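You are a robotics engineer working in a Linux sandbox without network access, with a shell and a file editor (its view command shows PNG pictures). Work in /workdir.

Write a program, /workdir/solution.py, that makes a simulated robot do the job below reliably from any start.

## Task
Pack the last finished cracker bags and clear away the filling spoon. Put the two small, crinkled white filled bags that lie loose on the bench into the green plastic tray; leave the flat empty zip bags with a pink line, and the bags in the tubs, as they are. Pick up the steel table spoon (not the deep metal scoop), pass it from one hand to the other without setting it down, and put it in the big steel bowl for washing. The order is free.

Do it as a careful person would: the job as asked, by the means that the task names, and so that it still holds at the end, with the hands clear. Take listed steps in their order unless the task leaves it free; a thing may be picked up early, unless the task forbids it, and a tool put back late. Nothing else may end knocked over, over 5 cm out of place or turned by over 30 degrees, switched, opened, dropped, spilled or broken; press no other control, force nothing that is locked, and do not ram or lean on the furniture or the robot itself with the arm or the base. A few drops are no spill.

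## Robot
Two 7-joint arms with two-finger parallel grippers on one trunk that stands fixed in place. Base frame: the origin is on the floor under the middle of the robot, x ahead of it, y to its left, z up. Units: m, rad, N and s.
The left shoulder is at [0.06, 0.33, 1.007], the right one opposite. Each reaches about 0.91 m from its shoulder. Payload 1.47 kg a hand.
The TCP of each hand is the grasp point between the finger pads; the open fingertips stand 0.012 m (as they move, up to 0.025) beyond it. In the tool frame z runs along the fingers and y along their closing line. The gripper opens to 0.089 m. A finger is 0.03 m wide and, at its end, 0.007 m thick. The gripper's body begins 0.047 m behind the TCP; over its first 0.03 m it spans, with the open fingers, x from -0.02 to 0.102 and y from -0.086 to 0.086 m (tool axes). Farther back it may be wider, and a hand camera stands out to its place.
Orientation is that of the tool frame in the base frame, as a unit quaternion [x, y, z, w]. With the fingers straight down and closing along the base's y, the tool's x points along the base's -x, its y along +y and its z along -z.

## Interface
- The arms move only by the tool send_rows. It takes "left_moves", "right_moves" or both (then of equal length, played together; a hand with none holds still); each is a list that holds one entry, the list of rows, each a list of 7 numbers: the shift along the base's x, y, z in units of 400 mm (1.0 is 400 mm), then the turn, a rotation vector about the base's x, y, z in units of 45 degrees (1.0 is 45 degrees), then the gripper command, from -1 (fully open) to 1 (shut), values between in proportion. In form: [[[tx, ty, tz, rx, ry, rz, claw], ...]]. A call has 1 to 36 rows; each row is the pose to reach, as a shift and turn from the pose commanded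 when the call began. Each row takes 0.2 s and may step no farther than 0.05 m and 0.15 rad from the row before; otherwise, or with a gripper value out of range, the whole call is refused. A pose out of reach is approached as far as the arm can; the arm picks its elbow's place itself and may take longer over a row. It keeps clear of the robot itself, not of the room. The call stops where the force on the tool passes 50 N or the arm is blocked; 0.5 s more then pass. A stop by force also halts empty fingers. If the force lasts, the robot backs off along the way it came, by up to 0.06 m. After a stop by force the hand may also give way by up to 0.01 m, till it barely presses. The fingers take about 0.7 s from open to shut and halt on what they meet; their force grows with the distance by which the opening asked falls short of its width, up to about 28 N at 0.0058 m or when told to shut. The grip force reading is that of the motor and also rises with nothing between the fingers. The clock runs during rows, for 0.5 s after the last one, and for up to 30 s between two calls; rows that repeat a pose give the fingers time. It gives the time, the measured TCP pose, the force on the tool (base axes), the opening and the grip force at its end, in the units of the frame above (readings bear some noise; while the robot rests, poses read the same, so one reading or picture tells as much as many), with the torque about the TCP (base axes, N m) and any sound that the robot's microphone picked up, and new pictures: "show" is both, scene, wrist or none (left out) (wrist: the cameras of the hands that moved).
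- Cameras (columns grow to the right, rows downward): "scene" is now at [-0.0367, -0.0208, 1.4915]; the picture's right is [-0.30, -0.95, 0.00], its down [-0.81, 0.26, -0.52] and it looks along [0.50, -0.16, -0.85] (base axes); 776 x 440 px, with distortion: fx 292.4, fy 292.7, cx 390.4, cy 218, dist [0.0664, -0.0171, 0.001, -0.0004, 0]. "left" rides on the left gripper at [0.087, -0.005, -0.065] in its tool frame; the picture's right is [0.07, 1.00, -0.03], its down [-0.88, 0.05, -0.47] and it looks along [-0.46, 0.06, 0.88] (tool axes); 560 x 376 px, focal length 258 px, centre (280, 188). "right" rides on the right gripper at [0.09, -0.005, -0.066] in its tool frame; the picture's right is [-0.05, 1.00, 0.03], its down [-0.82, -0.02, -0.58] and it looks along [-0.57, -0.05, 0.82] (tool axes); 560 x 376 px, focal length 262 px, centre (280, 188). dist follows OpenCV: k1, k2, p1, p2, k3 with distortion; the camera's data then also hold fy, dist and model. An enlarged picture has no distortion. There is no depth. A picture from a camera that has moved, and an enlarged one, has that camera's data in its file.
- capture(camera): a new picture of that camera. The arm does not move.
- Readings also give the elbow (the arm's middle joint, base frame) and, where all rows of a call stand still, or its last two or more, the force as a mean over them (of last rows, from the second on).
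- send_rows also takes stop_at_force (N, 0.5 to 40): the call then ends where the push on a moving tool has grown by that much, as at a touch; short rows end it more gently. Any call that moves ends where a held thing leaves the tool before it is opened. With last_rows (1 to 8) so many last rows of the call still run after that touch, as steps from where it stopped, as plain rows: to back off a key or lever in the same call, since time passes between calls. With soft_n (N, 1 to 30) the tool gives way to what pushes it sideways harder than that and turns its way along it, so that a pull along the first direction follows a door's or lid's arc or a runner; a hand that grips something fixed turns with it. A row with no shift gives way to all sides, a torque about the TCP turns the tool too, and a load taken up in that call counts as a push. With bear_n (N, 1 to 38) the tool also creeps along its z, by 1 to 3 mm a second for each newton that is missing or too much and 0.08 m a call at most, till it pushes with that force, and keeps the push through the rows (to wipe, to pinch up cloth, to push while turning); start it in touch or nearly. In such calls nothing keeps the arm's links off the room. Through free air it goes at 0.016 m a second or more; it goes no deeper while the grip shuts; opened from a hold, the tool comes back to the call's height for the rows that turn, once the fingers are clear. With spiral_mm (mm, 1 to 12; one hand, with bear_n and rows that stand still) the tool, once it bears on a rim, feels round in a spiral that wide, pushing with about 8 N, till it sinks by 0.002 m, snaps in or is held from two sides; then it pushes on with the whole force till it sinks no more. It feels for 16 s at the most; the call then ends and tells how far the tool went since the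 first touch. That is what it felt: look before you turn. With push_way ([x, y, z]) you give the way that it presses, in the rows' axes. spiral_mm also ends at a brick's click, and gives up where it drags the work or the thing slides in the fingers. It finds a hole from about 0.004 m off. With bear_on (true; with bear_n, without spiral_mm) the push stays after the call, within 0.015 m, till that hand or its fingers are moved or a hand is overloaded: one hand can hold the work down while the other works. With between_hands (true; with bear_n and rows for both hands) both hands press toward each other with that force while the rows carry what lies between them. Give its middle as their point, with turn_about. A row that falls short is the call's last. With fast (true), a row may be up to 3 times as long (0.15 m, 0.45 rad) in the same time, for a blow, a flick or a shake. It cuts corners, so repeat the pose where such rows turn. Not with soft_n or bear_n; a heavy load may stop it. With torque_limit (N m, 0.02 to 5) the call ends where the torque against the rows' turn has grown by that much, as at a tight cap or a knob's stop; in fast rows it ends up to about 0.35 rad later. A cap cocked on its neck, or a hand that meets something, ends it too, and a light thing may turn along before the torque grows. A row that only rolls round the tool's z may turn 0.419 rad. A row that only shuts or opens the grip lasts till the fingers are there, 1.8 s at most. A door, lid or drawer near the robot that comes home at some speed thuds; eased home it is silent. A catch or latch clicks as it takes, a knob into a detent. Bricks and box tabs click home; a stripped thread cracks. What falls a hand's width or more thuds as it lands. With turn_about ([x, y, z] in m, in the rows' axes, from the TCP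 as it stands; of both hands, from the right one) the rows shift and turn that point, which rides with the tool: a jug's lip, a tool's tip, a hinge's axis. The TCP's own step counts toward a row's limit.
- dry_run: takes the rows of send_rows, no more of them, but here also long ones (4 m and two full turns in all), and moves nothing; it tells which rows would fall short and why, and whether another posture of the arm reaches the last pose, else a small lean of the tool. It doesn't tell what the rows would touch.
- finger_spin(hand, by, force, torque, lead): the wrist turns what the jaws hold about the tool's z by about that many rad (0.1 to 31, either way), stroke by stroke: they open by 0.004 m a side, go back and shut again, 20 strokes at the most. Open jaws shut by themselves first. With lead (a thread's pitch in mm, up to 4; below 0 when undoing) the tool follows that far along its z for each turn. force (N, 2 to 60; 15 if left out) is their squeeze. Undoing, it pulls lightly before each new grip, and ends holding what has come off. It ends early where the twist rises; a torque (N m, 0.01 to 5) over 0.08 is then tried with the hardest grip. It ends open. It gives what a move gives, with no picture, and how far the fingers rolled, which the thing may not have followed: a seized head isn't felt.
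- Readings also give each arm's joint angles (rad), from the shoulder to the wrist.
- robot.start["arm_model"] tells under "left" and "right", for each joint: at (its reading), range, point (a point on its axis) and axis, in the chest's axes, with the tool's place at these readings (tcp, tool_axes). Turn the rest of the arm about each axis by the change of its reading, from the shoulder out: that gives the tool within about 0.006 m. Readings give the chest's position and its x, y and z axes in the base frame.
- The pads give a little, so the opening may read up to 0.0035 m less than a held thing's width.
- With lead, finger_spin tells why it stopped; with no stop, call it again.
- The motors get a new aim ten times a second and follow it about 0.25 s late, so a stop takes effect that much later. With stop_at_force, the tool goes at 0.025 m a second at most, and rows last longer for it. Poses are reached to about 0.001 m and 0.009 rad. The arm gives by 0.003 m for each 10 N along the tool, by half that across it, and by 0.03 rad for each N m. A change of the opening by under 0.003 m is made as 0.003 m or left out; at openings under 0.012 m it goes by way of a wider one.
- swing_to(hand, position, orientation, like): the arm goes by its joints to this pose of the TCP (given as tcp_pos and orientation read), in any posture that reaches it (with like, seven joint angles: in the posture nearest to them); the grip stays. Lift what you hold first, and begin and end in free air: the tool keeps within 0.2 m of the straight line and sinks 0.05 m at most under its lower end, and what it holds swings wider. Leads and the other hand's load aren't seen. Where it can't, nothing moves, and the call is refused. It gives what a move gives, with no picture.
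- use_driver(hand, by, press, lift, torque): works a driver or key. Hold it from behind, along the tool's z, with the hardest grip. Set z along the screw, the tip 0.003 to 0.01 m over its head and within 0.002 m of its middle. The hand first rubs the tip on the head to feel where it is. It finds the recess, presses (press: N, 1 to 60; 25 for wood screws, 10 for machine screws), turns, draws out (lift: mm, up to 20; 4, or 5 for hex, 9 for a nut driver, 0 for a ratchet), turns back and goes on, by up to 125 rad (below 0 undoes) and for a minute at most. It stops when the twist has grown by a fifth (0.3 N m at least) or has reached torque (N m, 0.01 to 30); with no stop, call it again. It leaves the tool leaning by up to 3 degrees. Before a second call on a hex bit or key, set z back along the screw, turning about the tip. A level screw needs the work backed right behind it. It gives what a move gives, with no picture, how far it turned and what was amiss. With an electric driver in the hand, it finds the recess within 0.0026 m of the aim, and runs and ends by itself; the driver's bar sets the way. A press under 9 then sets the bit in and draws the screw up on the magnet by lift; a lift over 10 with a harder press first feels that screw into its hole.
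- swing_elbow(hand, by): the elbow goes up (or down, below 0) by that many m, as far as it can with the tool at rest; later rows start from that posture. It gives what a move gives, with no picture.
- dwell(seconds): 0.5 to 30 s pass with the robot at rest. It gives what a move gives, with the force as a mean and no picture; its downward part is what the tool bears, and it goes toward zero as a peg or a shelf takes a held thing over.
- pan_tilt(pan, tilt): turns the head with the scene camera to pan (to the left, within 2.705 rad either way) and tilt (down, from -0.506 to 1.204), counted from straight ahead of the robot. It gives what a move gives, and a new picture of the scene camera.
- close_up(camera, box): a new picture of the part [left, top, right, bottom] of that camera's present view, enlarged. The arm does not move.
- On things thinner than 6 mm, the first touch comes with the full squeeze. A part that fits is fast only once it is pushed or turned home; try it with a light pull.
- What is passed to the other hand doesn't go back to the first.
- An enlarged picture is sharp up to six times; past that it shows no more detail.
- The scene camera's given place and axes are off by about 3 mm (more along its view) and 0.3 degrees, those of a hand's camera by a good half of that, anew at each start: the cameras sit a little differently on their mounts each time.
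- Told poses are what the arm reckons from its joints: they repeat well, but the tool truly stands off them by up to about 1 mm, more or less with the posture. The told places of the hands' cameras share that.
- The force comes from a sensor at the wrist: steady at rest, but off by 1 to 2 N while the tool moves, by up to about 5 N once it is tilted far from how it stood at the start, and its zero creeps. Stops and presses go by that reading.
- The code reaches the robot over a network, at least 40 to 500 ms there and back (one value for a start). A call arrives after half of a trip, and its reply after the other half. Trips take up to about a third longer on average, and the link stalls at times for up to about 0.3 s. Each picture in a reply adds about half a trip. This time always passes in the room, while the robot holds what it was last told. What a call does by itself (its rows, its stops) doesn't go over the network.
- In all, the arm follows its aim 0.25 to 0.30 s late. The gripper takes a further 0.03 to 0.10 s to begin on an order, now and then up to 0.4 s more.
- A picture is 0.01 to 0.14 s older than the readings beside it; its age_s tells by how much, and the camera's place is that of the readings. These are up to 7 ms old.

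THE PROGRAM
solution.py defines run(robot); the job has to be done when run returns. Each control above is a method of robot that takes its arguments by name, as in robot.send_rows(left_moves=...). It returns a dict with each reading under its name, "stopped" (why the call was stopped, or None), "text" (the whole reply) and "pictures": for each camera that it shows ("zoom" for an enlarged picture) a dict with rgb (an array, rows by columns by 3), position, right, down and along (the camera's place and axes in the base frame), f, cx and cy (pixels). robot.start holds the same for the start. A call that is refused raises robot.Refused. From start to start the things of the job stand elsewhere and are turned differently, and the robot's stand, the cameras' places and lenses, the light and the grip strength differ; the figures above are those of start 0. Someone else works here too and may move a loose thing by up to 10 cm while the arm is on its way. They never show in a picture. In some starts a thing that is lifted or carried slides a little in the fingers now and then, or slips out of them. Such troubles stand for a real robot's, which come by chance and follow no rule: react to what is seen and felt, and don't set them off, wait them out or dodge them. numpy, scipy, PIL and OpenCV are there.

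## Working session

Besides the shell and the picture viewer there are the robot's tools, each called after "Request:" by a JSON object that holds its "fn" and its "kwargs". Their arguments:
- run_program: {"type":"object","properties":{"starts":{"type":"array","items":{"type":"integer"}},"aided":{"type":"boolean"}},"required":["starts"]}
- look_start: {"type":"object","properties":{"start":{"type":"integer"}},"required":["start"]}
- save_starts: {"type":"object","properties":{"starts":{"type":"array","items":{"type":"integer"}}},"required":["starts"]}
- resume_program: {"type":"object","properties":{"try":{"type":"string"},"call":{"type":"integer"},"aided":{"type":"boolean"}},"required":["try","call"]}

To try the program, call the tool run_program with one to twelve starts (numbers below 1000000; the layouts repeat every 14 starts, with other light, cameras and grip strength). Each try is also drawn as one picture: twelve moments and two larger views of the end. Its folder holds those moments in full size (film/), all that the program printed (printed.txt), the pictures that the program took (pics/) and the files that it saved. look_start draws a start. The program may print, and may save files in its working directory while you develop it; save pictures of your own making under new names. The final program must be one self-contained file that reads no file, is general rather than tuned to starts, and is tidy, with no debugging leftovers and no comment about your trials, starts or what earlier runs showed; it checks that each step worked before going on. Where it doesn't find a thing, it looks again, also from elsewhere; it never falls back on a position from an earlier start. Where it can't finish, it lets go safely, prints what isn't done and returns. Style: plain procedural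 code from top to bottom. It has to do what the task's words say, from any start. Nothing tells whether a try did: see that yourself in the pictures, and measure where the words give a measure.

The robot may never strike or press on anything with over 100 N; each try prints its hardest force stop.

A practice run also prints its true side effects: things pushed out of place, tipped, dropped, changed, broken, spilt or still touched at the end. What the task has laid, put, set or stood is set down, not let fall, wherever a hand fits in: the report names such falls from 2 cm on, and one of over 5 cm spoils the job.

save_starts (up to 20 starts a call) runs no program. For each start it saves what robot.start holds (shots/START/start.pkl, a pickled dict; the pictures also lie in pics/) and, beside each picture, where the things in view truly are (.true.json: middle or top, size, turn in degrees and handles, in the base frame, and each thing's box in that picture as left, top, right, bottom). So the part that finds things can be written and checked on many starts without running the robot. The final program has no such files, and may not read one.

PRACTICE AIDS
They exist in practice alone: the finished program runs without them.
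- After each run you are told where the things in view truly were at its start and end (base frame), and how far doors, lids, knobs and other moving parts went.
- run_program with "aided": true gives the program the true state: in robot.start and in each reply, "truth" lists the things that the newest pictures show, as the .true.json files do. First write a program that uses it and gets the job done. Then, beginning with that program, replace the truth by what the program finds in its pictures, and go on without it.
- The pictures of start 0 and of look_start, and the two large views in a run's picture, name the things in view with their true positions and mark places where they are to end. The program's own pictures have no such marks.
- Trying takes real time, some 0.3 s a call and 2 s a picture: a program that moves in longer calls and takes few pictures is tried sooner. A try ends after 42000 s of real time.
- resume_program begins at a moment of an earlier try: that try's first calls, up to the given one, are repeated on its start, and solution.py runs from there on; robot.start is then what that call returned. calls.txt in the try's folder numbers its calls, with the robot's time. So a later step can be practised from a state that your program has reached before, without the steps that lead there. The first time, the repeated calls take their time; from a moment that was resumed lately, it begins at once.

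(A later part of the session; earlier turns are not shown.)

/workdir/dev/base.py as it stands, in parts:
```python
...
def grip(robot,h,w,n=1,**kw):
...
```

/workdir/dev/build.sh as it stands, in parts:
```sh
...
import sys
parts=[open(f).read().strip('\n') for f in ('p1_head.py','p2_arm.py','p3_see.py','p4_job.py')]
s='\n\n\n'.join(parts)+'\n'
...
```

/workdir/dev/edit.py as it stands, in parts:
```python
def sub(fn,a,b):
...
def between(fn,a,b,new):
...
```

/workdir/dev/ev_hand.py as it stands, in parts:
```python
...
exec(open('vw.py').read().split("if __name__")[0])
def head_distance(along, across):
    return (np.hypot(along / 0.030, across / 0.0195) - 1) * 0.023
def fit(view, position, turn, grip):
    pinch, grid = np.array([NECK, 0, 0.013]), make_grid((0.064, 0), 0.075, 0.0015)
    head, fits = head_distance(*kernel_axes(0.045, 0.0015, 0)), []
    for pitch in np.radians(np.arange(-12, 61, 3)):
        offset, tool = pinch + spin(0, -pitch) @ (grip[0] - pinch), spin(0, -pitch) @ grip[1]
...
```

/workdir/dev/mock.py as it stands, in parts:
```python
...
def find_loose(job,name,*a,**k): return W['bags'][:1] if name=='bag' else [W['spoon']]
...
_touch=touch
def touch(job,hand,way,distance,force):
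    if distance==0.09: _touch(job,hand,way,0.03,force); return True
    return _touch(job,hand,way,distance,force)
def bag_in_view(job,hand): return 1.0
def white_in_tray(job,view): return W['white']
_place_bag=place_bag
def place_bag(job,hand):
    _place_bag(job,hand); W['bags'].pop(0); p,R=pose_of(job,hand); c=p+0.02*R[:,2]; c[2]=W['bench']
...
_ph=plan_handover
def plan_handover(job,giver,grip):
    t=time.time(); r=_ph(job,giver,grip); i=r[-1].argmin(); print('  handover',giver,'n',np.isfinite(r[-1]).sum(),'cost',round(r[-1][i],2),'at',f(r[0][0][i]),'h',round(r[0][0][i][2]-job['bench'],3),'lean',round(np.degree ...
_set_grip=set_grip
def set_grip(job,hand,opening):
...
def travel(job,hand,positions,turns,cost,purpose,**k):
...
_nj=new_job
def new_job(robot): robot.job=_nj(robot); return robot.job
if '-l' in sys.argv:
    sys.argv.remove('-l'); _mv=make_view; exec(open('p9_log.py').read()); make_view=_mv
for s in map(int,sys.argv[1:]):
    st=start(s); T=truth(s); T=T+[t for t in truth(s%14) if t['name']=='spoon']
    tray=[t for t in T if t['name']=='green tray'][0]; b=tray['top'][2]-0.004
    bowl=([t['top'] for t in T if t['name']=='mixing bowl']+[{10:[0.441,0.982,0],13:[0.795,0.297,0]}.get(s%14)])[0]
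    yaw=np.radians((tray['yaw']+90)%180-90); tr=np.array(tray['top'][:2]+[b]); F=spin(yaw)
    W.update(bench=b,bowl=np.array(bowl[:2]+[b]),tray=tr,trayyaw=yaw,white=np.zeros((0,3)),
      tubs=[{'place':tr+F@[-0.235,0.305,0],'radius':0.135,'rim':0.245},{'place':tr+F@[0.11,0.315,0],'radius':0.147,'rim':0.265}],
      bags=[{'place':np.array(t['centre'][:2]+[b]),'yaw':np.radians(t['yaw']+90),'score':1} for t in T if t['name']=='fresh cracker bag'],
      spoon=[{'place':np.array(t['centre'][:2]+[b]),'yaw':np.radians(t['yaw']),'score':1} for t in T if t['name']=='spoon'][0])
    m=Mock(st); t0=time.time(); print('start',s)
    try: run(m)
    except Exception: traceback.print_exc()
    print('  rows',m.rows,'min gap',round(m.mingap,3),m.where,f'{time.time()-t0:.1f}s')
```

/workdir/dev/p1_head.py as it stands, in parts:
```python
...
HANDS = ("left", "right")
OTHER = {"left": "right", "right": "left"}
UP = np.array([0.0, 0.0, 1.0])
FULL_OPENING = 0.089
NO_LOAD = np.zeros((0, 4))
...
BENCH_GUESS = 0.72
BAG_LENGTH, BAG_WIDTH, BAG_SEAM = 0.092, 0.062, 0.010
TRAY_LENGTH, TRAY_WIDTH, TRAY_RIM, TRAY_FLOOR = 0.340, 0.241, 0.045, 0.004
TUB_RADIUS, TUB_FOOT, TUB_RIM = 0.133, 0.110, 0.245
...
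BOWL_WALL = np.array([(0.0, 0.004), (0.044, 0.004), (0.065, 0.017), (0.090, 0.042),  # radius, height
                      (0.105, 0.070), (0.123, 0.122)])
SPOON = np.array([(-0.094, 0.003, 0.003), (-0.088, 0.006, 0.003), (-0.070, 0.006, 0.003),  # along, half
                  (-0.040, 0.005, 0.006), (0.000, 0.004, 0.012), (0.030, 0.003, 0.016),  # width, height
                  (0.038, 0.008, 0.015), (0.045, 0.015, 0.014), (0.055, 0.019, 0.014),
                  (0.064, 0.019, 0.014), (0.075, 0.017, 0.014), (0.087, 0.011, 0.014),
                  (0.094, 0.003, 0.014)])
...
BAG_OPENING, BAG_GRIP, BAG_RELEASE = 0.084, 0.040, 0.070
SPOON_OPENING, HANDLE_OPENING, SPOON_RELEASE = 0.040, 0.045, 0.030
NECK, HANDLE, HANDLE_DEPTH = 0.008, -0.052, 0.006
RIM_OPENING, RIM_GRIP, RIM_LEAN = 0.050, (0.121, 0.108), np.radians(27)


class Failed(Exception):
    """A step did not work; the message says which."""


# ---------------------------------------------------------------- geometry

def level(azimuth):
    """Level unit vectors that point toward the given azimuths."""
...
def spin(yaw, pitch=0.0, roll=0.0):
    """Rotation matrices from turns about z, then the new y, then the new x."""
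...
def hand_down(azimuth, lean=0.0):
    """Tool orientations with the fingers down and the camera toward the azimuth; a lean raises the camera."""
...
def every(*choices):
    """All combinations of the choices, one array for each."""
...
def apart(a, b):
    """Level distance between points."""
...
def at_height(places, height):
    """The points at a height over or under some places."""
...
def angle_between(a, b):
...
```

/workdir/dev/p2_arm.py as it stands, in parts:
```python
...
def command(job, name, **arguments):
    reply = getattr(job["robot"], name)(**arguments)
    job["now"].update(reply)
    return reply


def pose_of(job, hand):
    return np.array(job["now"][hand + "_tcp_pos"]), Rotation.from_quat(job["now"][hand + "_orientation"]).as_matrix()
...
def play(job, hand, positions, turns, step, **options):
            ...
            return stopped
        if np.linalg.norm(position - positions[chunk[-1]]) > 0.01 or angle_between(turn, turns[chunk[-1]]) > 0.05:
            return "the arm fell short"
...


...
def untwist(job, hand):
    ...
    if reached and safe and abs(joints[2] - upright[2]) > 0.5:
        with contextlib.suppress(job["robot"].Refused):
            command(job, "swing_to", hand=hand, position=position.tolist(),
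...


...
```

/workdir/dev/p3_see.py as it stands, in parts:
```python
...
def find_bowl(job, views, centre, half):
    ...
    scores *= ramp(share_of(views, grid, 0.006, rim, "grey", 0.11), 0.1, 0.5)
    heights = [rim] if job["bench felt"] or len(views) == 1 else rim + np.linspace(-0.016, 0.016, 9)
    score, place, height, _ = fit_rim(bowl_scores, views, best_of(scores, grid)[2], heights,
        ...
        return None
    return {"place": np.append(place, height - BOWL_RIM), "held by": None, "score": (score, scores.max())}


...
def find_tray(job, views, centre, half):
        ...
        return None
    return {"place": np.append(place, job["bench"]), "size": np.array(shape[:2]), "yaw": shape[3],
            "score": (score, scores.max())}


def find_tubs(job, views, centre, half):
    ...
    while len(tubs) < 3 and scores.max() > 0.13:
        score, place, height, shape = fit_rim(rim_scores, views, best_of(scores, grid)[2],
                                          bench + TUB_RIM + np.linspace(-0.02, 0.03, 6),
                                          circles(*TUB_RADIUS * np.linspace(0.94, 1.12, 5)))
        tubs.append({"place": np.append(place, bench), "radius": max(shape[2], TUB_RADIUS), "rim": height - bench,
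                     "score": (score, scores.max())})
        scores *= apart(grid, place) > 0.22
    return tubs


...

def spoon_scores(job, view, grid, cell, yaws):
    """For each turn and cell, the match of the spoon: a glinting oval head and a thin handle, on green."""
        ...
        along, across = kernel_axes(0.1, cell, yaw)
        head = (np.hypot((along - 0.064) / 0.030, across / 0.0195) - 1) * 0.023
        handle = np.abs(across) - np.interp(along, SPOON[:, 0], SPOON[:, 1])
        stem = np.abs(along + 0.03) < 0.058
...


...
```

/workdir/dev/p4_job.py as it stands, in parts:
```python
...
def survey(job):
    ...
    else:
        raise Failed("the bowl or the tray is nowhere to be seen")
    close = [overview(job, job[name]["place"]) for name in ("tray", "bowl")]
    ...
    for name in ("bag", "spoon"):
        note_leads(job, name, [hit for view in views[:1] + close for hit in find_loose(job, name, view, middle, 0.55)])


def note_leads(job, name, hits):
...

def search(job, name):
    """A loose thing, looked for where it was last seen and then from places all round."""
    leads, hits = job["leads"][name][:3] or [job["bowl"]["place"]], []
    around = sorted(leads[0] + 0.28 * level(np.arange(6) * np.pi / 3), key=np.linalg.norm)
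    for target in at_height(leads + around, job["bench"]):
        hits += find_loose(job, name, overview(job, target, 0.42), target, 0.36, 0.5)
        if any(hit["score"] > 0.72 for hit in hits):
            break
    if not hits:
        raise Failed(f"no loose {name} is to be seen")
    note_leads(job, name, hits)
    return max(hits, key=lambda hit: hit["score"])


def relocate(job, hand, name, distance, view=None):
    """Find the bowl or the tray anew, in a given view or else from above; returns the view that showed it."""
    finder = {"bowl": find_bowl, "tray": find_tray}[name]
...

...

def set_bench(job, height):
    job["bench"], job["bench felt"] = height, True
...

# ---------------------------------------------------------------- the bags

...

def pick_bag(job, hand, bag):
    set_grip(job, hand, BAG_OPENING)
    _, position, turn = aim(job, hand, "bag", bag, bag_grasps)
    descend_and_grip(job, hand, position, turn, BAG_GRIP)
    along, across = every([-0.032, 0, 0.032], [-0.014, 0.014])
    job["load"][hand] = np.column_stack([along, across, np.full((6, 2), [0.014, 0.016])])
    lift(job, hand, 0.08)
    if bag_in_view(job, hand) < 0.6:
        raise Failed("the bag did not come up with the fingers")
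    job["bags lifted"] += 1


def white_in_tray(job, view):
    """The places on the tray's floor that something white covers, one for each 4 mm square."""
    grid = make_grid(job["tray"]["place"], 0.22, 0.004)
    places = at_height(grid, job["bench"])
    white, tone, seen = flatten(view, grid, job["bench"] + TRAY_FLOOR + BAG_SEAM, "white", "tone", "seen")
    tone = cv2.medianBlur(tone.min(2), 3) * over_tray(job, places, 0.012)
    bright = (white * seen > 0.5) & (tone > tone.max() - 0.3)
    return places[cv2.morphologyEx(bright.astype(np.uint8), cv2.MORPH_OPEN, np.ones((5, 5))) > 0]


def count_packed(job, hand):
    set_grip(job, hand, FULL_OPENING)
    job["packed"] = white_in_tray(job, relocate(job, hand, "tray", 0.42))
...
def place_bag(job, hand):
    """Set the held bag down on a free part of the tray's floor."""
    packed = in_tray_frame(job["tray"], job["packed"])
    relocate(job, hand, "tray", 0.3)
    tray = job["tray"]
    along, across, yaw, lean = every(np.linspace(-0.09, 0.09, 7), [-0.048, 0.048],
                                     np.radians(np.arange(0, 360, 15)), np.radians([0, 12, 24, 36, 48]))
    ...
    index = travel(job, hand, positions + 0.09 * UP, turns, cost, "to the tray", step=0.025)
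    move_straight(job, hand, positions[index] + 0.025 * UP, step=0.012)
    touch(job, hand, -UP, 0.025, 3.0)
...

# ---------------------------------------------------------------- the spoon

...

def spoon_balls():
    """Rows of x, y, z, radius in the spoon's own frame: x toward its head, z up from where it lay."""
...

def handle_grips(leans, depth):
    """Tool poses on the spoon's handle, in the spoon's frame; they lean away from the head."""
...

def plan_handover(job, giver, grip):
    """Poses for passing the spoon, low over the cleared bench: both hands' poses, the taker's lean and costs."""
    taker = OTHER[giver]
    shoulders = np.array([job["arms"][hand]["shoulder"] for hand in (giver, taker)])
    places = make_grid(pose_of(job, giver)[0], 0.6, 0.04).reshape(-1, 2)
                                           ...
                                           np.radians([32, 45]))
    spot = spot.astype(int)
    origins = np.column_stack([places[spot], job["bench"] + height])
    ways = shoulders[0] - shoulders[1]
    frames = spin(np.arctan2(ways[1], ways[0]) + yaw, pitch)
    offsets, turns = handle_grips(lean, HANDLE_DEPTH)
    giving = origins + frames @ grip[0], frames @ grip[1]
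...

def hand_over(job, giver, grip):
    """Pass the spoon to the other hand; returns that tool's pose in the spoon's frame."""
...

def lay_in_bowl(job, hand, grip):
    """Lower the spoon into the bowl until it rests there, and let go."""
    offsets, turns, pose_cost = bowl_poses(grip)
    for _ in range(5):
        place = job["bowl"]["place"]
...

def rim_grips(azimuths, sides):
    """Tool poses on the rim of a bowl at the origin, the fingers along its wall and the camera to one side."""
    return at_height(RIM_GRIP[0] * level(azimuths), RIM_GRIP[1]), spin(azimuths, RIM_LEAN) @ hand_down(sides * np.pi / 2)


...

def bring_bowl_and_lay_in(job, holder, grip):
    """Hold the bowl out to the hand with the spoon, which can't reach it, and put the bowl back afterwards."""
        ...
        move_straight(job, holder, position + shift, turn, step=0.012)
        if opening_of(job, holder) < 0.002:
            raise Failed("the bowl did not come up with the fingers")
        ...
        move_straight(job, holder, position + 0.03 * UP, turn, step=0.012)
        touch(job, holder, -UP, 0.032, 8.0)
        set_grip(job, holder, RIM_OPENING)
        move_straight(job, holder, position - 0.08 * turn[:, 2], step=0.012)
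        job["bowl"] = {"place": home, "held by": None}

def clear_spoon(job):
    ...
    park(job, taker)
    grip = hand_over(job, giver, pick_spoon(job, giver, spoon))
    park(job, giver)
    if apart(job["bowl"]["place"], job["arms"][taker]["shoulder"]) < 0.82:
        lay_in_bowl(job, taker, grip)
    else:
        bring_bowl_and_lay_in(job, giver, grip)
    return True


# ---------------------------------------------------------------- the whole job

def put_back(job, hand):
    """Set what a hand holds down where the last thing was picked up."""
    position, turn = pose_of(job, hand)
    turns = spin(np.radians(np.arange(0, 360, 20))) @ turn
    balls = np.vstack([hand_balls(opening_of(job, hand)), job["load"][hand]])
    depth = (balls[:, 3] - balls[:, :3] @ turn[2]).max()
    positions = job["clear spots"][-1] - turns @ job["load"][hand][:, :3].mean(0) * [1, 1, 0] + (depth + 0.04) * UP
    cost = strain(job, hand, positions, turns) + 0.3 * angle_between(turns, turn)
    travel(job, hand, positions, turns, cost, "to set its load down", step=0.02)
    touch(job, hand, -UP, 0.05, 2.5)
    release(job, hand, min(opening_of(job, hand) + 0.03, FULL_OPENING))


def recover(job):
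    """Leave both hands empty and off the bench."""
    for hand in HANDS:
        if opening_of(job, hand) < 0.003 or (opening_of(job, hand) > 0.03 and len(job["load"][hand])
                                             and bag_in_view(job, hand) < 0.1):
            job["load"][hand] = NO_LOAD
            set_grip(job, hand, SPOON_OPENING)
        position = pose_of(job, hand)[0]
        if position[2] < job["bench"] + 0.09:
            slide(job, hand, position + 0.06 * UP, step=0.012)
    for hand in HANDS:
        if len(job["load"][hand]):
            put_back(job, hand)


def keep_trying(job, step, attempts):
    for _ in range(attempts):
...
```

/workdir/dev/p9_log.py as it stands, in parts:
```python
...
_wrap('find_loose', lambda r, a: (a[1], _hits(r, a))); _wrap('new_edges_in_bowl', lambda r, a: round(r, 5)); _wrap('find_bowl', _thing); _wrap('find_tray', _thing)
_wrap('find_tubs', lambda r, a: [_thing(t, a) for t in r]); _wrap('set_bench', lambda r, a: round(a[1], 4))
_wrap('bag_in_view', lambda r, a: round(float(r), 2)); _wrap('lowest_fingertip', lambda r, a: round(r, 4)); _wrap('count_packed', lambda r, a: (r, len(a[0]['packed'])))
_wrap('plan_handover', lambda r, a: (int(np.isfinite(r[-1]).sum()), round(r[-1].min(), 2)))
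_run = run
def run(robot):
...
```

```bash
cd /workdir/dev && mkdir -p bak && cp p*.py bak/ && python - <<'E'
from edit import *
# ---- head
sub('p1_head.py','''NECK, HANDLE, HANDLE_DEPTH = 0.008, -0.052, 0.006
RIM_OPENING, RIM_GRIP, RIM_LEAN = 0.050, (0.121, 0.108), np.radians(27)
''','''HEAD, NECK, HANDLE, HANDLE_DEPTH = 0.064, 0.008, -0.052, 0.004
RIM_OPENING, RIM_GRIP, RIM_LEAN = 0.050, (0.1145, 0.095), np.radians(19)
''')
sub('p1_head.py','''    """A step did not work; the message says which."""
''','''    """A step did not work; the message says which."""


class Missing(Failed):
    """A thing can't be found from anywhere."""
''')
# ---- arm
sub('p2_arm.py','''    reply = getattr(job["robot"], name)(**arguments)
    job["now"].update(reply)
''','''    try:
        reply = getattr(job["robot"], name)(**arguments)
    except job["robot"].Refused as refusal:
        raise Failed(f"{name} was refused") from refusal
    job["now"].update(reply)
''')
sub('p2_arm.py','contextlib.suppress(job["robot"].Refused)','contextlib.suppress(Failed)')
sub('p2_arm.py','> 0.01 or angle_between(turn, turns[chunk[-1]]) > 0.05','> 0.02 or angle_between(turn, turns[chunk[-1]]) > 0.12')
# ---- see
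sub('p3_see.py','''        head = (np.hypot((along - 0.064) / 0.030, across / 0.0195) - 1) * 0.023
''','''        head = head_distance(along - HEAD, across)
''')
sub('p3_see.py','''def spoon_scores(''','''def head_distance(along, across):
    """Roughly, the signed distance to the outline of the spoon's oval head."""
    return (np.hypot(along / 0.030, across / 0.0195) - 1) * 0.023


def spoon_scores(''')
sub('p3_see.py','''        score, place, height, shape = fit_rim(rim_scores, views, best_of(scores, grid)[2],
                                          bench + TUB_RIM + np.linspace(-0.02, 0.03, 6),
                                          circles(*TUB_RADIUS * np.linspace(0.94, 1.12, 5)))
        tubs.append({"place": np.append(place, bench), "radius": max(shape[2], TUB_RADIUS), "rim": height - bench,
                     "score": (score, scores.max())})
''','''        heights, shapes = bench + TUB_RIM + np.linspace(-0.02, 0.03, 6), circles(*np.linspace(0.125, 0.149, 5))
        _, place, height, shape = fit_rim(rim_scores, views, best_of(scores, grid)[2], heights, shapes)
        tubs.append({"place": np.append(place, bench), "radius": max(shape[2], TUB_RADIUS), "rim": height - bench})
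''')
sub('p3_see.py',''', "held by": None, "score": (score, scores.max())}''',''', "held by": None}''')
sub('p3_see.py',''', "yaw": shape[3],
            "score": (score, scores.max())}''',''', "yaw": shape[3]}''')
open('p3_see.py','a').write('''

def view_from(view, position, turn, grip):
    """A view in the frame of a held thing, given the tool's pose in the room and in that frame."""
    frame = turn @ grip[1].T
    axes = {axis: view[axis] @ frame for axis in ("right", "down", "along")}
    return {**view, **axes, "position": (view["position"] - position) @ frame + grip[0]}


def fit_spoon_in_fingers(view, position, turn):
    """The best match of the spoon's head in front of a hand's fingers, and the tool's pose in the spoon's frame."""
    grid, head = make_grid((HEAD, 0), 0.075, 0.0015), head_distance(*kernel_axes(0.045, 0.0015, 0))
    fits = []
    for tool in hand_down(0, np.radians(np.arange(-21, 76, 3))):
        offset = np.array([NECK - 0.015, 0, 0.013]) - tool @ [-0.015, 0, 0.012]
        edges, _ = edge_field([view_from(view, position, turn, (offset, tool))], grid, SPOON[-1, 2], 0.04)
        glints, clutter = (mean_under(np.abs(edges), area) for area in (head < 0, np.abs(head - 0.008) < 0.003))
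        scores = (outline_match(edges, head, 0.0015) + glints / 2 - clutter) * (np.abs(grid[..., 1]) < 0.007)
        score, _, place = best_of(scores[None], grid)
        fits.append((score, (offset + [HEAD - place[0], 0, 0], tool)))
    return max(fits, key=lambda fit: fit[0])


def white_in_fingers(view, position, turn):
    """How much of the space between a hand's fingertips is white."""
    x, y, z = every(np.linspace(-0.025, 0.025, 12), np.linspace(-0.01, 0.01, 5), [0.016])
    pixels = project(view, position + np.column_stack([x, y, z])[None] @ turn.T)
    return cv2.remap(view["white"], pixels, None, cv2.INTER_LINEAR).mean()


def white_in_tray(job, view):
    """The places on the tray's floor that something white covers, one for each 4 mm square."""
    grid = make_grid(job["tray"]["place"], 0.22, 0.004)
    places = at_height(grid, job["bench"])
    white, tone, seen = flatten(view, grid, job["bench"] + TRAY_FLOOR + BAG_SEAM, "white", "tone", "seen")
    tone = cv2.medianBlur(tone.min(2), 3) * over_tray(job, places, 0.012)
    bright = (white * seen > 0.5) & (tone > tone.max() - 0.3)
    return places[cv2.morphologyEx(bright.astype(np.uint8), cv2.MORPH_OPEN, np.ones((5, 5))) > 0]


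def new_edges_in_bowl(job, before, after):
    """The area of the bowl's inside where a view shows edges that an earlier one from the same place doesn't."""
    place = job["bowl"]["place"]
    grid = make_grid(place, 0.09, 0.0015)
    (old, seen), (new, _) = (edge_field([view], grid, place[2] + 0.03, 0.06) for view in (before, after))
    gain = np.abs(new) - cv2.dilate(np.abs(old), np.ones((5, 5)))
    return np.count_nonzero((gain * seen > 0.3) & (apart(grid, place) < 0.075)) * 0.0015 ** 2
''')
# ---- job
J='p4_job.py'
sub(J,'''        raise Failed("the bowl or the tray is nowhere to be seen")''','''        raise Missing("the bowl or the tray is nowhere to be seen")''')
sub(J,'''for hit in find_loose(job, name, view, middle, 0.55)])
''','''for hit in find_loose(job, name, view, middle, 0.55)])
    return True
''')
between(J,'def search(','def relocate','''def search(job, name):
    """A loose thing, looked for where it was last seen and then from places all round."""
    leads, hits = job["leads"][name][:3] or [job["bowl"]["place"]], []
    around = sorted(leads[0] + 0.25 * level(np.arange(6) * np.pi / 3), key=np.linalg.norm)
    viewpoints = [(place, 0.42) for place in leads + around] + [(place, 0.3) for place in leads]
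    for place, distance in viewpoints:
        hits += find_loose(job, name, overview(job, at_height(place, job["bench"]), distance), place, 0.36, 0.5)
        if any(hit["score"] > 0.72 for hit in hits):
            break
    if not hits:
        raise Missing(f"no loose {name} is to be seen")
    note_leads(job, name, hits)
    return max(hits, key=lambda hit: hit["score"])


''')
between(J,'def set_bench','# ---------------------------------------------------------------- the bags','''def feel_bench(job, hand, position, turn):
    """Lower the open fingers astride a thing until they meet the bench, then raise them to the grasp's height."""
    above_bench, doubt = position[2] - job["bench"], job["bench doubt"]
    move_straight(job, hand, position + (0.025 + doubt) * UP, turn, step=0.012)
    if not touch(job, hand, -UP, 0.05 + 2 * doubt, 3.0):
        raise Failed("the fingers found no bench under them")
    felt = lowest_fingertip(job, hand)
    if felt > job["bench"] + doubt:
        job["bench doubt"] += 0.004
        raise Failed("a finger came down on something")
    if not job["clear spots"] or felt < job["bench"]:
        for thing in [job["bowl"], job["tray"]] + job["tubs"]:
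            job["bench"] = thing["place"][2] = felt
    job["bench doubt"] = 0.004
    job["clear spots"].append(at_height(position, felt))
    move_straight(job, hand, at_height(position, felt + above_bench), turn, step=0.005)


def thing_balls(name):
    """Rows of x, y, z, radius in a thing's own frame: x along it (toward the spoon's head), z up from where it lay."""
    if name == "bag":
        return np.column_stack(every([-0.032, 0, 0.032], [-0.014, 0.014], [0.012], [0.016]))
    along = np.linspace(-0.089, 0.083, 12)
    radius = np.clip(np.interp(along, SPOON[:, 0], SPOON[:, 1]), 0.005, 0.011)
    return np.column_stack([along, 0 * along, np.interp(along, SPOON[:, 0], SPOON[:, 2]) - radius / 3, radius])


def grip_on(job, hand, thing):
    """The tool's pose in the frame of a thing that lies on the bench between its fingers."""
    position, turn = pose_of(job, hand)
    frame = spin(np.arctan2(turn[1, 0], turn[0, 0]))
    return (position - at_height(thing["place"], job["bench"])) @ frame * [1, 0, 1], frame.T @ turn


def note_held(job, hand, name, grip):
    """Note a thing as a hand's load; grip is the tool's pose in the thing's frame."""
    balls = thing_balls(name)
    job["held"][hand], job["grip"][hand] = name, grip
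    job["load"][hand] = np.column_stack([(balls[:, :3] - grip[0]) @ grip[1], balls[:, 3]])


def still_held(job, hand):
    """Whether a hand has its load: the spoon keeps the fingers apart, a soft bag shows in the camera."""
    if job["held"][hand] == "spoon":
        return 0.001 < opening_of(job, hand) < 0.025
    return white_in_fingers(look(job, hand), *pose_of(job, hand)) > 0.35


def check_held(job, hand, moment):
    if not still_held(job, hand):
        raise Failed(f"the {job['held'][hand]} is not in the {hand} hand {moment}")


def let_go(job, hand, opening):
    set_grip(job, hand, opening)
    job["held"][hand], job["load"][hand] = None, NO_LOAD


def lift(job, hand, height):
    move_straight(job, hand, pose_of(job, hand)[0] + height * UP, step=0.012)


''')
between(J,'def bag_in_view','def place_bag','''def pick_bag(job, hand, bag):
    """Take a bag across its width, without squeezing what is in it."""
    set_grip(job, hand, BAG_OPENING)
    bag, position, turn = aim(job, hand, "bag", bag, bag_grasps)
    feel_bench(job, hand, position, turn)
    if white_in_fingers(look(job, hand), *pose_of(job, hand)) < 0.7:
        raise Failed("the bag is not between the fingers")
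    set_grip(job, hand, BAG_GRIP)
    note_held(job, hand, "bag", grip_on(job, hand, bag))
    lift(job, hand, 0.08)
    check_held(job, hand, "after lifting")
    job["bags lifted"] += 1


def count_packed(job):
    """How many bags lie in the tray, by the area that they cover."""
    hand = job["packing hand"]
    set_grip(job, hand, FULL_OPENING)
    white = white_in_tray(job, relocate(job, hand, "tray", 0.42))
    job["packed"] = in_tray_frame(job["tray"], white)
    return min(round(len(white) * 0.004 ** 2 / (0.9 * BAG_LENGTH * BAG_WIDTH)), job["bags lifted"])


''')
sub(J,'''    packed = in_tray_frame(job["tray"], job["packed"])
    relocate(job, hand, "tray", 0.3)
    tray = job["tray"]
''','''    relocate(job, hand, "tray", 0.3)
    tray, packed = job["tray"], job["packed"]
''')
between(J,'''    move_straight(job, hand, positions[index] + 0.025 * UP, step=0.012)''','# ---------------------------------------------------------------- the spoon','''    move_straight(job, hand, positions[index] + 0.05 * UP, step=0.012)
    touch(job, hand, -UP, 0.05, 3.0)
    if pose_of(job, hand)[0][2] > positions[index, 2] + 0.03:
        raise Failed("the bag met something above the tray's floor")
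    let_go(job, hand, BAG_RELEASE)
    lift(job, hand, 0.1)


def pack_bag(job):
    """Return whether both bags lie in the tray; if they don't, move a loose one there."""
    if job["bags lifted"] and count_packed(job) >= 2:
        return True
    bag = search(job, "bag")
    hand = job["packing hand"] = nearest_hand(job, bag["place"], job["tray"]["place"])
    park(job, OTHER[hand])
    pick_bag(job, hand, bag)
    place_bag(job, hand)
    put_lead_last(job, "bag")
    return False


''')
between(J,'def spoon_balls','def handle_grips','''def look_at_neck_grip(job, hand, grip):
    """The grip on the spoon's neck as the hand's camera shows it; the expected one where the picture is unclear."""
    view = look({**job, "load": dict.fromkeys(HANDS, NO_LOAD)}, hand)
    score, seen = fit_spoon_in_fingers(view, *pose_of(job, hand))
    pinch = seen[0] + 0.012 * seen[1][:, 2]
    if score < 0.25 or score > 0.45 and abs(pinch[0] - NECK) > 0.02:
        raise Failed(f"the {hand} hand doesn't have the spoon by its neck")
    return seen if score > 0.45 else grip


def pick_spoon(job, hand, spoon):
    """Take the spoon by its neck, which leaves the handle for the other hand."""
    set_grip(job, hand, SPOON_OPENING)
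    spoon, position, turn = aim(job, hand, "spoon", spoon, spoon_grasps)
    feel_bench(job, hand, position, turn)
    set_grip(job, hand, 0.0)
    note_held(job, hand, "spoon", look_at_neck_grip(job, hand, grip_on(job, hand, spoon)))
    lift(job, hand, 0.06)
    check_held(job, hand, "after lifting")


''')
between(J,'def handle_grips','def plan_handover','''def handle_grips(leans):
    """Tool poses on the spoon's handle, in the spoon's frame; they lean away from the head."""
    turns = hand_down(np.pi, -np.asarray(leans))
    point = np.array([HANDLE, 0, np.interp(HANDLE, SPOON[:, 0], SPOON[:, 2])])
    return point - HANDLE_DEPTH * turns[..., 2], turns


''')
sub(J,'''def plan_handover(job, giver, grip):''','''def plan_handover(job, giver):''')
sub(J,'''    taker = OTHER[giver]
    shoulders =''','''    taker, grip = OTHER[giver], job["grip"][giver]
    shoulders =''')
sub(J,'''    spot = spot.astype(int)
''','''    sag = max(0.0, np.arcsin(grip[1][2, 0]) - 0.1)
    spot, pitch, lean = spot.astype(int), pitch + sag, lean + sag
''')
sub(J,'handle_grips(lean, HANDLE_DEPTH)','handle_grips(lean)')
between(J,'def hand_over','def rim_grips','''def hand_over(job, giver):
    """Pass the spoon to the other hand, which takes it by the handle."""
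    taker = OTHER[giver]
    set_grip(job, taker, HANDLE_OPENING)
    for _ in range(3):
        planned = job["grip"][giver]
        giving, taking, leans, cost = plan_handover(job, giver)
        index = travel(job, giver, *giving, cost, "to the meeting place", step=0.02)
        check_held(job, giver, "at the meeting place")
        note_held(job, giver, "spoon", look_at_neck_grip(job, giver, planned))
        if angle_between(planned[1], job["grip"][giver][1]) < 0.25:
            break
    position, turn = taking[0][index], taking[1][index]
    travel(job, taker, (position - 0.07 * turn[:, 2])[None], turn[None], [0.0], "to the spoon")
    check_held(job, giver, "at the meeting place")
    if slide(job, taker, position, step=0.005, stop_at_force=8.0):
        raise Failed(f"the {taker} hand met something on its way to the handle")
    set_grip(job, taker, 0.0)
    if opening_of(job, taker) < 0.001:
        raise Failed(f"the {taker} hand missed the handle")
    note_held(job, taker, "spoon", handle_grips(leans[index]))
    let_go(job, giver, SPOON_OPENING)
    position, turn = pose_of(job, giver)
    move_straight(job, giver, position - 0.07 * turn[:, 2], step=0.012)
    check_held(job, taker, "after the other hand let go")


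def lower_spoon(job, hand, goal):
    """Lower the spoon until it rests; one that has swung down in the fingers is then tipped back over its head."""
    if not touch(job, hand, -UP, pose_of(job, hand)[0][2] - goal[2] + 0.05, 2.5):
        raise Failed("the spoon found nothing to rest on")
    position, turn = pose_of(job, hand)
    early, to_tip = position[2] - goal[2], turn @ job["load"][hand][-1, :3]
    if early > 0.015:
        length = np.linalg.norm(to_tip)
        pitches = np.linspace(np.arcsin(min(1, (early + 0.015 - to_tip[2]) / length)), np.arcsin(-to_tip[2] / length))
        arc = goal + to_tip - length * spin(np.arctan2(to_tip[1], to_tip[0]), pitches)[:, :, 0]
        if not slide(job, hand, arc[0], step=0.005, stop_at_force=4.0):
            play(job, hand, arc, np.tile(turn, (len(arc), 1, 1)), 0.005, stop_at_force=4.0)


def bowl_poses(grip):
    """Tool poses that rest the spoon's head in a bowl at the origin, with the costs of their tilt and height."""
    balls = thing_balls("spoon")
    yaw, pitch, roll, shift = every(np.radians(np.arange(0, 360, 20)), np.radians([15, 22, 29, 36, 44, 52, 60]),
                                    np.radians([0, -20, 20]), [-0.035, -0.025, -0.015, -0.005, 0.005])
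    frames = spin(yaw, pitch, roll)
    origins = shift[:, None] * level(yaw)
    centres = origins[:, None] + balls[:, :3] @ frames.transpose(0, 2, 1)
    floor = np.interp(np.linalg.norm(centres[..., :2], axis=2) + 0.7 * balls[:, 3], *BOWL_WALL.T)
    origins[:, 2] = (floor + 0.7 * balls[:, 3] - centres[..., 2]).max(1)
    return origins + frames @ grip[0], frames @ grip[1], 50 * origins[:, 2] + np.abs(roll)


def lay_in_bowl(job, hand):
    """Lower the spoon into the bowl until it rests there, and let go."""
    offsets, turns, pose_cost = bowl_poses(job["grip"][hand])
    for _ in range(5):
        place = job["bowl"]["place"]
        cost = pose_cost + strain(job, hand, place + offsets, turns, opening=SPOON_RELEASE, into_bowl=True)
        index = travel(job, hand, place + offsets + 0.17 * UP, turns, cost, "to the bowl", step=0.025)
        before = look(job, hand)
        check_held(job, hand, "over the bowl")
        in_view = job["bowl"]["held by"] or relocate(job, hand, "bowl", 0.38, before) is before
        if in_view and apart(job["bowl"]["place"], place) < 0.015:
            break
    else:
        raise Failed("the bowl does not keep still")
    hover, goal = pose_of(job, hand)[0], job["bowl"]["place"] + offsets[index]
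    try:
        move_straight(job, hand, goal + 0.09 * UP, step=0.012)
        lower_spoon(job, hand, goal)
        let_go(job, hand, SPOON_RELEASE)
    finally:
        slide(job, hand, hover, turns[index], step=0.012)
    if new_edges_in_bowl(job, before, look(job, hand)) < 0.0002:
        raise Failed("the spoon is not to be seen in the bowl")


''')
sub(J,'''    return at_height(RIM_GRIP[0] * level(azimuths), RIM_GRIP[1]), spin(azimuths, RIM_LEAN) @ hand_down(sides * np.pi / 2)
''','''    radius, height = RIM_GRIP
    return at_height(radius * level(azimuths), height), spin(azimuths, RIM_LEAN) @ hand_down(sides * np.pi / 2)
''')
sub(J,'def bring_bowl_and_lay_in(job, holder, grip):','def bring_bowl_and_lay_in(job, holder):')
sub(J,'opening_of(job, holder) < 0.002','opening_of(job, holder) < 0.0005')
sub(J,'''        lay_in_bowl(job, hand, grip)
    finally:
        park(job, hand)
''','''        lay_in_bowl(job, hand)
    finally:
        with contextlib.suppress(Failed):
            park(job, hand)
''')
sub(J,'touch(job, holder, -UP, 0.032, 8.0)','touch(job, holder, -UP, 0.05, 6.0)')
between(J,'''    grip = hand_over(job''','def new_job','''    pick_spoon(job, giver, spoon)
    hand_over(job, giver)
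    park(job, giver)
    if apart(job["bowl"]["place"], job["arms"][taker]["shoulder"]) < 0.82:
        lay_in_bowl(job, taker)
    else:
        bring_bowl_and_lay_in(job, giver)
    return True


# ---------------------------------------------------------------- the whole job

def put_back(job, hand):
    """Set what a hand holds down on a place where something was picked up."""
    spots, (offset, turn) = np.array(job["clear spots"][::-1]), job["grip"][hand]
    spot, yaw, pitch = every(range(len(spots)), np.radians(np.arange(0, 360, 20)), np.radians([0, 12, 24, 36, 48]))
    frames = spin(yaw, pitch)
    positions, turns = spots[spot.astype(int)] + frames @ offset + 0.08 * np.sin(pitch)[:, None] * UP, frames @ turn
    cost = strain(job, hand, positions, turns) + 3 * pitch + 0.2 * spot
    index = travel(job, hand, positions + 0.09 * UP, turns, cost, "to set its load down", step=0.02)
    if job["held"][hand] == "spoon":
        lower_spoon(job, hand, positions[index])
    else:
        touch(job, hand, -UP, 0.09, 3.0)


def recover(job):
    """Back both hands off what they are close to, and leave them open and empty."""
    for hand in sorted(HANDS, key=lambda hand: bool(job["held"][hand])):
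        name = job["held"][hand]
        if not name and opening_of(job, hand) < 0.025:
            set_grip(job, hand, SPOON_OPENING)
        position, turn = pose_of(job, hand)
        if position[2] < job["bench"] + 0.09 or clearance(job, hand, joints_of(job, hand)[None])[0] < 0.01:
            slide(job, hand, position - 0.07 * turn[:, 2], step=0.012)
        if name:
            if still_held(job, hand):
                put_back(job, hand)
            job["leads"][name].insert(0, pose_of(job, hand)[0])
            let_go(job, hand, min(opening_of(job, hand) + 0.03, FULL_OPENING))
            lift(job, hand, 0.05)


def rest(job):
    for hand in HANDS:
        park(job, hand)
    return True


def keep_trying(job, step, attempts):
    """Repeat a step until it reports success, tidying up after each failure."""
    for _ in range(attempts):
        try:
            if job["troubled"]:
                recover(job)
                job["troubled"] = False
            if step(job):
                return True
        except Failed as trouble:
            print(f"Trouble: {trouble}.")
            job["troubled"] = True
            if isinstance(trouble, Missing):
                break
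    return False


''')
between(J,'def new_job',None,'''def new_job(robot):
    start = robot.start
    job = {"robot": robot, "now": dict(start), "arms": {hand: read_arm(start, hand) for hand in HANDS},
           "head": start["pictures"]["scene"]["position"], "cameras": {}, "claw": dict.fromkeys(HANDS, -1.0),
           "held": dict.fromkeys(HANDS), "grip": {}, "load": dict.fromkeys(HANDS, NO_LOAD),
           "bench": BENCH_GUESS, "bench doubt": 0.008, "clear spots": [], "bowl": None, "tray": None, "tubs": [],
           "leads": {"bag": [], "spoon": []}, "packed": [], "bags lifted": 0, "troubled": False}
    for hand in HANDS:
        (position, turn), picture = pose_of(job, hand), start["pictures"][hand]
        job["cameras"][hand] = (picture["position"] - position) @ turn, picture["along"] @ turn
    return job


def run(robot):
    job = new_job(robot)
    if not keep_trying(job, survey, 2):
        print("Not done: neither the bags nor the spoon, since the bowl or the tray was not found.")
        return
    if not keep_trying(job, pack_bag, 12):
        print("Not done: the two bags were not both seen to be in the tray.")
    if not keep_trying(job, clear_spoon, 8):
        print("Not done: the spoon was not seen to be in the bowl.")
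    if not keep_trying(job, rest, 3):
        print("Not done: the hands are not back at rest.")
''')
sub('p3_see.py','if job["bench felt"] or len(views) == 1','if len(views) == 1')
# ---- logger
sub('p9_log.py',"; _wrap('set_bench', lambda r, a: round(a[1], 4))","; _wrap('fit_spoon_in_fingers', lambda r, a: (round(r[0], 2), 'sag', round(float(np.degrees(np.arcsin(r[1][1][2, 0])))), 'pinch', _f(r[1][0] + 0.012 * r[1][1][:, 2])))")
sub('p9_log.py',"'bag_in_view'","'white_in_fingers'")
sub('p9_log.py',"_run = run","_wrap('fit_rim', lambda r, a: (round(r[0], 2), _f(r[1]), round(float(r[2]), 3)))\n_run = run")
# ---- mock
sub('mock.py','def bag_in_view(job,hand): return 1.0','''def white_in_fingers(*a): return 1.0
import os
def look_at_neck_grip(job,hand,grip):
    if not os.environ.get('SAG'): return grip
    tool=hand_down(0,np.radians(float(os.environ['SAG']))); return np.array([NECK - 0.015, 0, 0.013]) - tool @ [-0.015, 0, 0.012],tool''')
sub('mock.py','if distance==0.09: _touch(job,hand,way,0.03,force); return True','if force==2.5: _touch(job,hand,way,distance-0.05-float(os.environ.get("EARLY",0)),force); return True')
sub('mock.py','def plan_handover(job,giver,grip):','def plan_handover(job,giver):'); sub('mock.py','_ph(job,giver,grip)','_ph(job,giver)')
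E
export OMP_NUM_THREADS=1 OPENBLAS_NUM_THREADS=1; ./build.sh && (python mock.py 0 1 2 3 4 5 6 > /tmp/a.txt 2>&1 & python mock.py 7 8 9 10 11 12 13 > /tmp/b.txt 2>&1; wait); cat /tmp/a.txt /tmp/b.txt | grep -v "  bag" | cut -c1-170
```

```text
1386 lines
start 0
  handover right n 835 cost 1.28 at [0.436, -0.187, 0.82] h 0.097 lean 32 giver z [-0.0, -0.0, -1.0] taker z [0.0, -0.53, -0.85] 0.5s
   FAIL to the spoon 1 [0.436, -0.088, 0.861] [ True] [[0.6, 0.28, 0.17, 2.15, 0.86, 0.47, 1.6]] [-0.0] now [-0.6, -0.38, -0.01, 1.95, -0.0, 1.56, -0.09] [0.119]
Trouble: the left hand has no clear way to the spoon.
  handover right n 835 cost 1.27 at [0.436, -0.187, 0.82] h 0.097 lean 32 giver z [-0.0, -0.0, -1.0] taker z [0.0, -0.53, -0.85] 0.5s
   FAIL to the spoon 1 [0.436, -0.088, 0.861] [ True] [[0.6, 0.28, 0.17, 2.15, 0.86, 0.47, 1.6]] [-0.0] now [-0.6, -0.38, -0.01, 1.95, -0.0, 1.56, -0.09] [0.119]
Trouble: the left hand has no clear way to the spoon.
  handover right n 837 cost 1.28 at [0.436, -0.187, 0.823] h 0.1 lean 32 giver z [-0.0, -0.0, -1.0] taker z [0.0, -0.53, -0.85] 0.5s
   FAIL to the spoon 1 [0.436, -0.088, 0.861] [ True] [[0.6, 0.28, 0.17, 2.15, 0.86, 0.47, 1.6]] [-0.0] now [-0.6, -0.38, -0.01, 1.95, -0.0, 1.56, -0.09] [0.119]
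Trouble: the left hand has no clear way to the spoon.
  handover right n 837 cost 1.27 at [0.436, -0.187, 0.823] h 0.1 lean 32 giver z [-0.0, -0.0, -1.0] taker z [0.0, -0.53, -0.85] 0.5s
   FAIL to the spoon 1 [0.436, -0.088, 0.861] [ True] [[0.6, 0.28, 0.17, 2.15, 0.86, 0.47, 1.6]] [-0.0] now [-0.6, -0.38, -0.01, 1.95, -0.0, 1.56, -0.09] [0.119]
Trouble: the left hand has no clear way to the spoon.
  handover right n 837 cost 1.28 at [0.436, -0.187, 0.823] h 0.1 lean 32 giver z [-0.0, -0.0, -1.0] taker z [0.0, -0.53, -0.85] 0.5s
   FAIL to the spoon 1 [0.436, -0.088, 0.861] [ True] [[0.6, 0.28, 0.17, 2.15, 0.86, 0.47, 1.6]] [-0.0] now [-0.6, -0.38, -0.01, 1.95, -0.0, 1.56, -0.09] [0.119]
Trouble: the left hand has no clear way to the spoon.
  handover right n 837 cost 1.27 at [0.436, -0.187, 0.823] h 0.1 lean 32 giver z [-0.0, -0.0, -1.0] taker z [0.0, -0.53, -0.85] 0.5s
   FAIL to the spoon 1 [0.436, -0.088, 0.861] [ True] [[0.6, 0.28, 0.17, 2.15, 0.86, 0.47, 1.6]] [-0.0] now [-0.6, -0.38, -0.01, 1.95, -0.0, 1.56, -0.09] [0.119]
Trouble: the left hand has no clear way to the spoon.
  handover right n 837 cost 1.28 at [0.436, -0.187, 0.823] h 0.1 lean 32 giver z [-0.0, -0.0, -1.0] taker z [0.0, -0.53, -0.85] 0.4s
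   FAIL to the spoon 1 [0.436, -0.088, 0.861] [ True] [[0.6, 0.28, 0.17, 2.15, 0.86, 0.47, 1.6]] [-0.0] now [-0.6, -0.38, -0.01, 1.95, -0.0, 1.56, -0.09] [0.119]
Trouble: the left hand has no clear way to the spoon.
  handover right n 837 cost 1.27 at [0.436, -0.187, 0.823] h 0.1 lean 32 giver z [-0.0, -0.0, -1.0] taker z [0.0, -0.53, -0.85] 0.5s
   FAIL to the spoon 1 [0.436, -0.088, 0.861] [ True] [[0.6, 0.28, 0.17, 2.15, 0.86, 0.47, 1.6]] [-0.0] now [-0.6, -0.38, -0.01, 1.95, -0.0, 1.56, -0.09] [0.119]
Trouble: the left hand has no clear way to the spoon.
Not done: the spoon was not seen to be in the bowl.
  rows 1261 min gap 0.005 ['pick_bag', 'aim', 'travel', 'travel', 'follow', 'play'] 14.8s
start 1
  handover right n 1506 cost 1.31 at [0.421, -0.026, 0.813] h 0.097 lean 32 giver z [-0.0, 0.0, -1.0] taker z [-0.18, -0.5, -0.85] 0.5s
  bowl left tool z [0.15, -0.25, -0.96] spoon centre h 0.057 ends [-0.05, 0.087, 0.073] [0.034, -0.059, 0.037] gap [0.01]
  rows 675 min gap -0.022 ['keep_trying', 'clear_spoon', 'hand_over', 'let_go', 'set_grip', 'set_grip'] 5.8s
start 2
  handover right n 1036 cost 1.28 at [0.361, -0.075, 0.811] h 0.097 lean 32 giver z [-0.0, -0.0, -1.0] taker z [0.18, -0.5, -0.85] 0.5s
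  bowl left tool z [0.05, -0.29, -0.96] spoon centre h 0.057 ends [-0.017, 0.099, 0.073] [0.012, -0.067, 0.037] gap [0.01]
  rows 626 min gap -0.022 ['keep_trying', 'clear_spoon', 'hand_over', 'let_go', 'set_grip', 'set_grip'] 5.7s
start 3
  handover right n 1051 cost 1.26 at [0.367, -0.276, 0.824] h 0.097 lean 32 giver z [-0.0, -0.0, -1.0] taker z [0.46, -0.26, -0.85] 0.5s
  bowl left tool z [0.16, 0.06, -0.98] spoon centre h 0.063 ends [-0.091, -0.033, 0.089] [0.062, 0.023, 0.033] gap [0.02]
  rows 626 min gap -0.022 ['keep_trying', 'clear_spoon', 'hand_over', 'let_go', 'set_grip', 'set_grip'] 5.5s
start 4
  handover right n 894 cost 1.35 at [0.419, -0.11, 0.82] h 0.097 lean 32 giver z [-0.0, -0.0, -1.0] taker z [0.46, -0.26, -0.85] 0.5s
  bowl left tool z [0.03, -0.17, -0.98] spoon centre h 0.063 ends [-0.017, 0.096, 0.089] [0.011, -0.065, 0.033] gap [0.02]
  rows 644 min gap -0.022 ['keep_trying', 'clear_spoon', 'hand_over', 'let_go', 'set_grip', 'set_grip'] 5.6s
start 5
  handover right n 1069 cost 1.27 at [0.397, -0.136, 0.813] h 0.097 lean 32 giver z [-0.0, 0.0, -1.0] taker z [-0.18, -0.5, -0.85] 0.5s
  bowl left tool z [-0.09, -0.15, -0.98] spoon centre h 0.063 ends [0.049, 0.084, 0.089] [-0.033, -0.057, 0.033] gap [0.02]
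  rows 612 min gap -0.022 ['keep_trying', 'clear_spoon', 'hand_over', 'let_go', 'set_grip', 'set_grip'] 5.3s
start 6
  handover right n 1407 cost 1.28 at [0.337, -0.145, 0.808] h 0.097 lean 32 giver z [-0.0, -0.0, -1.0] taker z [0.46, -0.26, -0.85] 0.6s
  bowl left tool z [0.22, 0.19, -0.96] spoon centre h 0.057 ends [-0.077, -0.065, 0.073] [0.052, 0.044, 0.037] gap [0.01]
  rows 623 min gap -0.022 ['keep_trying', 'clear_spoon', 'hand_over', 'let_go', 'set_grip', 'set_grip'] 5.3s
start 7
  handover right n 1370 cost 1.24 at [0.45, -0.001, 0.808] h 0.097 lean 32 giver z [-0.0, 0.0, -1.0] taker z [-0.18, -0.5, -0.85] 0.5s
  bowl left tool z [0.05, -0.29, -0.96] spoon centre h 0.057 ends [-0.017, 0.099, 0.073] [0.012, -0.067, 0.037] gap [0.01]
  rows 665 min gap -0.022 ['keep_trying', 'clear_spoon', 'hand_over', 'let_go', 'set_grip', 'set_grip'] 5.9s
start 8
  handover right n 1501 cost 1.31 at [0.35, 0.007, 0.822] h 0.097 lean 32 giver z [-0.0, -0.0, -1.0] taker z [0.0, -0.53, -0.85] 0.6s
  bowl left tool z [0.15, -0.25, -0.96] spoon centre h 0.057 ends [-0.05, 0.087, 0.073] [0.034, -0.059, 0.037] gap [0.01]
  rows 724 min gap -0.022 ['keep_trying', 'clear_spoon', 'hand_over', 'let_go', 'set_grip', 'set_grip'] 6.6s
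start 9
  handover right n 823 cost 1.28 at [0.409, -0.199, 0.809] h 0.097 lean 32 giver z [-0.0, -0.0, -1.0] taker z [0.46, -0.26, -0.85] 0.5s
  bowl left tool z [-0.03, -0.17, -0.98] spoon centre h 0.063 ends [0.017, 0.096, 0.089] [-0.011, -0.065, 0.033] gap [0.02]
  rows 584 min gap -0.022 ['keep_trying', 'clear_spoon', 'hand_over', 'let_go', 'set_grip', 'set_grip'] 6.1s
start 10
  handover left n 880 cost 2.97 at [0.389, 0.402, 0.826] h 0.097 lean 32 giver z [0.0, -0.0, -1.0] taker z [0.34, 0.41, -0.85] 0.3s
  trip to [0.389, 0.288, 0.829] tcp [[0.312, 0.98, 0.924], [0.312, 0.98, 0.924], [0.162, 0.683, 0.924], [0.332, 0.388, 0.924], [0.332, 0.388, 0.924]] turn 120 q [-0.79, -
  bowl right tool z [-0.15, 0.25, -0.96] spoon centre h 0.057 ends [0.05, -0.087, 0.073] [-0.034, 0.059, 0.037] gap [0.01]
  rows 897 min gap -0.022 ['keep_trying', 'clear_spoon', 'hand_over', 'let_go', 'set_grip', 'set_grip'] 7.8s
start 11
  handover left n 1839 cost 1.9 at [0.417, 0.382, 0.827] h 0.097 lean 32 giver z [0.0, -0.0, -1.0] taker z [0.34, 0.41, -0.85] 0.5s
  trip to [0.345, 0.309, 0.83] tcp [[0.385, 0.817, 0.925], [0.385, 0.817, 0.925], [0.271, 0.757, 0.925], [0.316, 0.42, 0.925], [0.316, 0.42, 0.925]] turn 120 q [-0.72, -0
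  bowl right tool z [-0.15, 0.25, -0.96] spoon centre h 0.057 ends [0.05, -0.087, 0.073] [-0.034, 0.059, 0.037] gap [0.01]
  rows 840 min gap -0.022 ['keep_trying', 'clear_spoon', 'hand_over', 'let_go', 'set_grip', 'set_grip'] 7.3s
start 12
  handover right n 820 cost 1.32 at [0.344, -0.149, 0.81] h 0.097 lean 32 giver z [-0.0, -0.0, -1.0] taker z [0.46, -0.26, -0.85] 0.5s
  bowl left tool z [0.15, 0.25, -0.96] spoon centre h 0.057 ends [-0.05, -0.087, 0.073] [0.034, 0.059, 0.037] gap [0.01]
  rows 720 min gap -0.022 ['keep_trying', 'clear_spoon', 'hand_over', 'let_go', 'set_grip', 'set_grip'] 6.4s
start 13
  handover right n 1013 cost 1.24 at [0.513, 0.055, 0.812] h 0.097 lean 32 giver z [-0.0, 0.0, -1.0] taker z [-0.18, -0.5, -0.85] 0.4s
  bowl left tool z [0.15, -0.25, -0.96] spoon centre h 0.057 ends [-0.05, 0.087, 0.073] [0.034, -0.059, 0.037] gap [0.01]
  rows 655 min gap -0.022 ['keep_trying', 'clear_spoon', 'hand_over', 'let_go', 'set_grip', 'set_grip'] 5.6s
```

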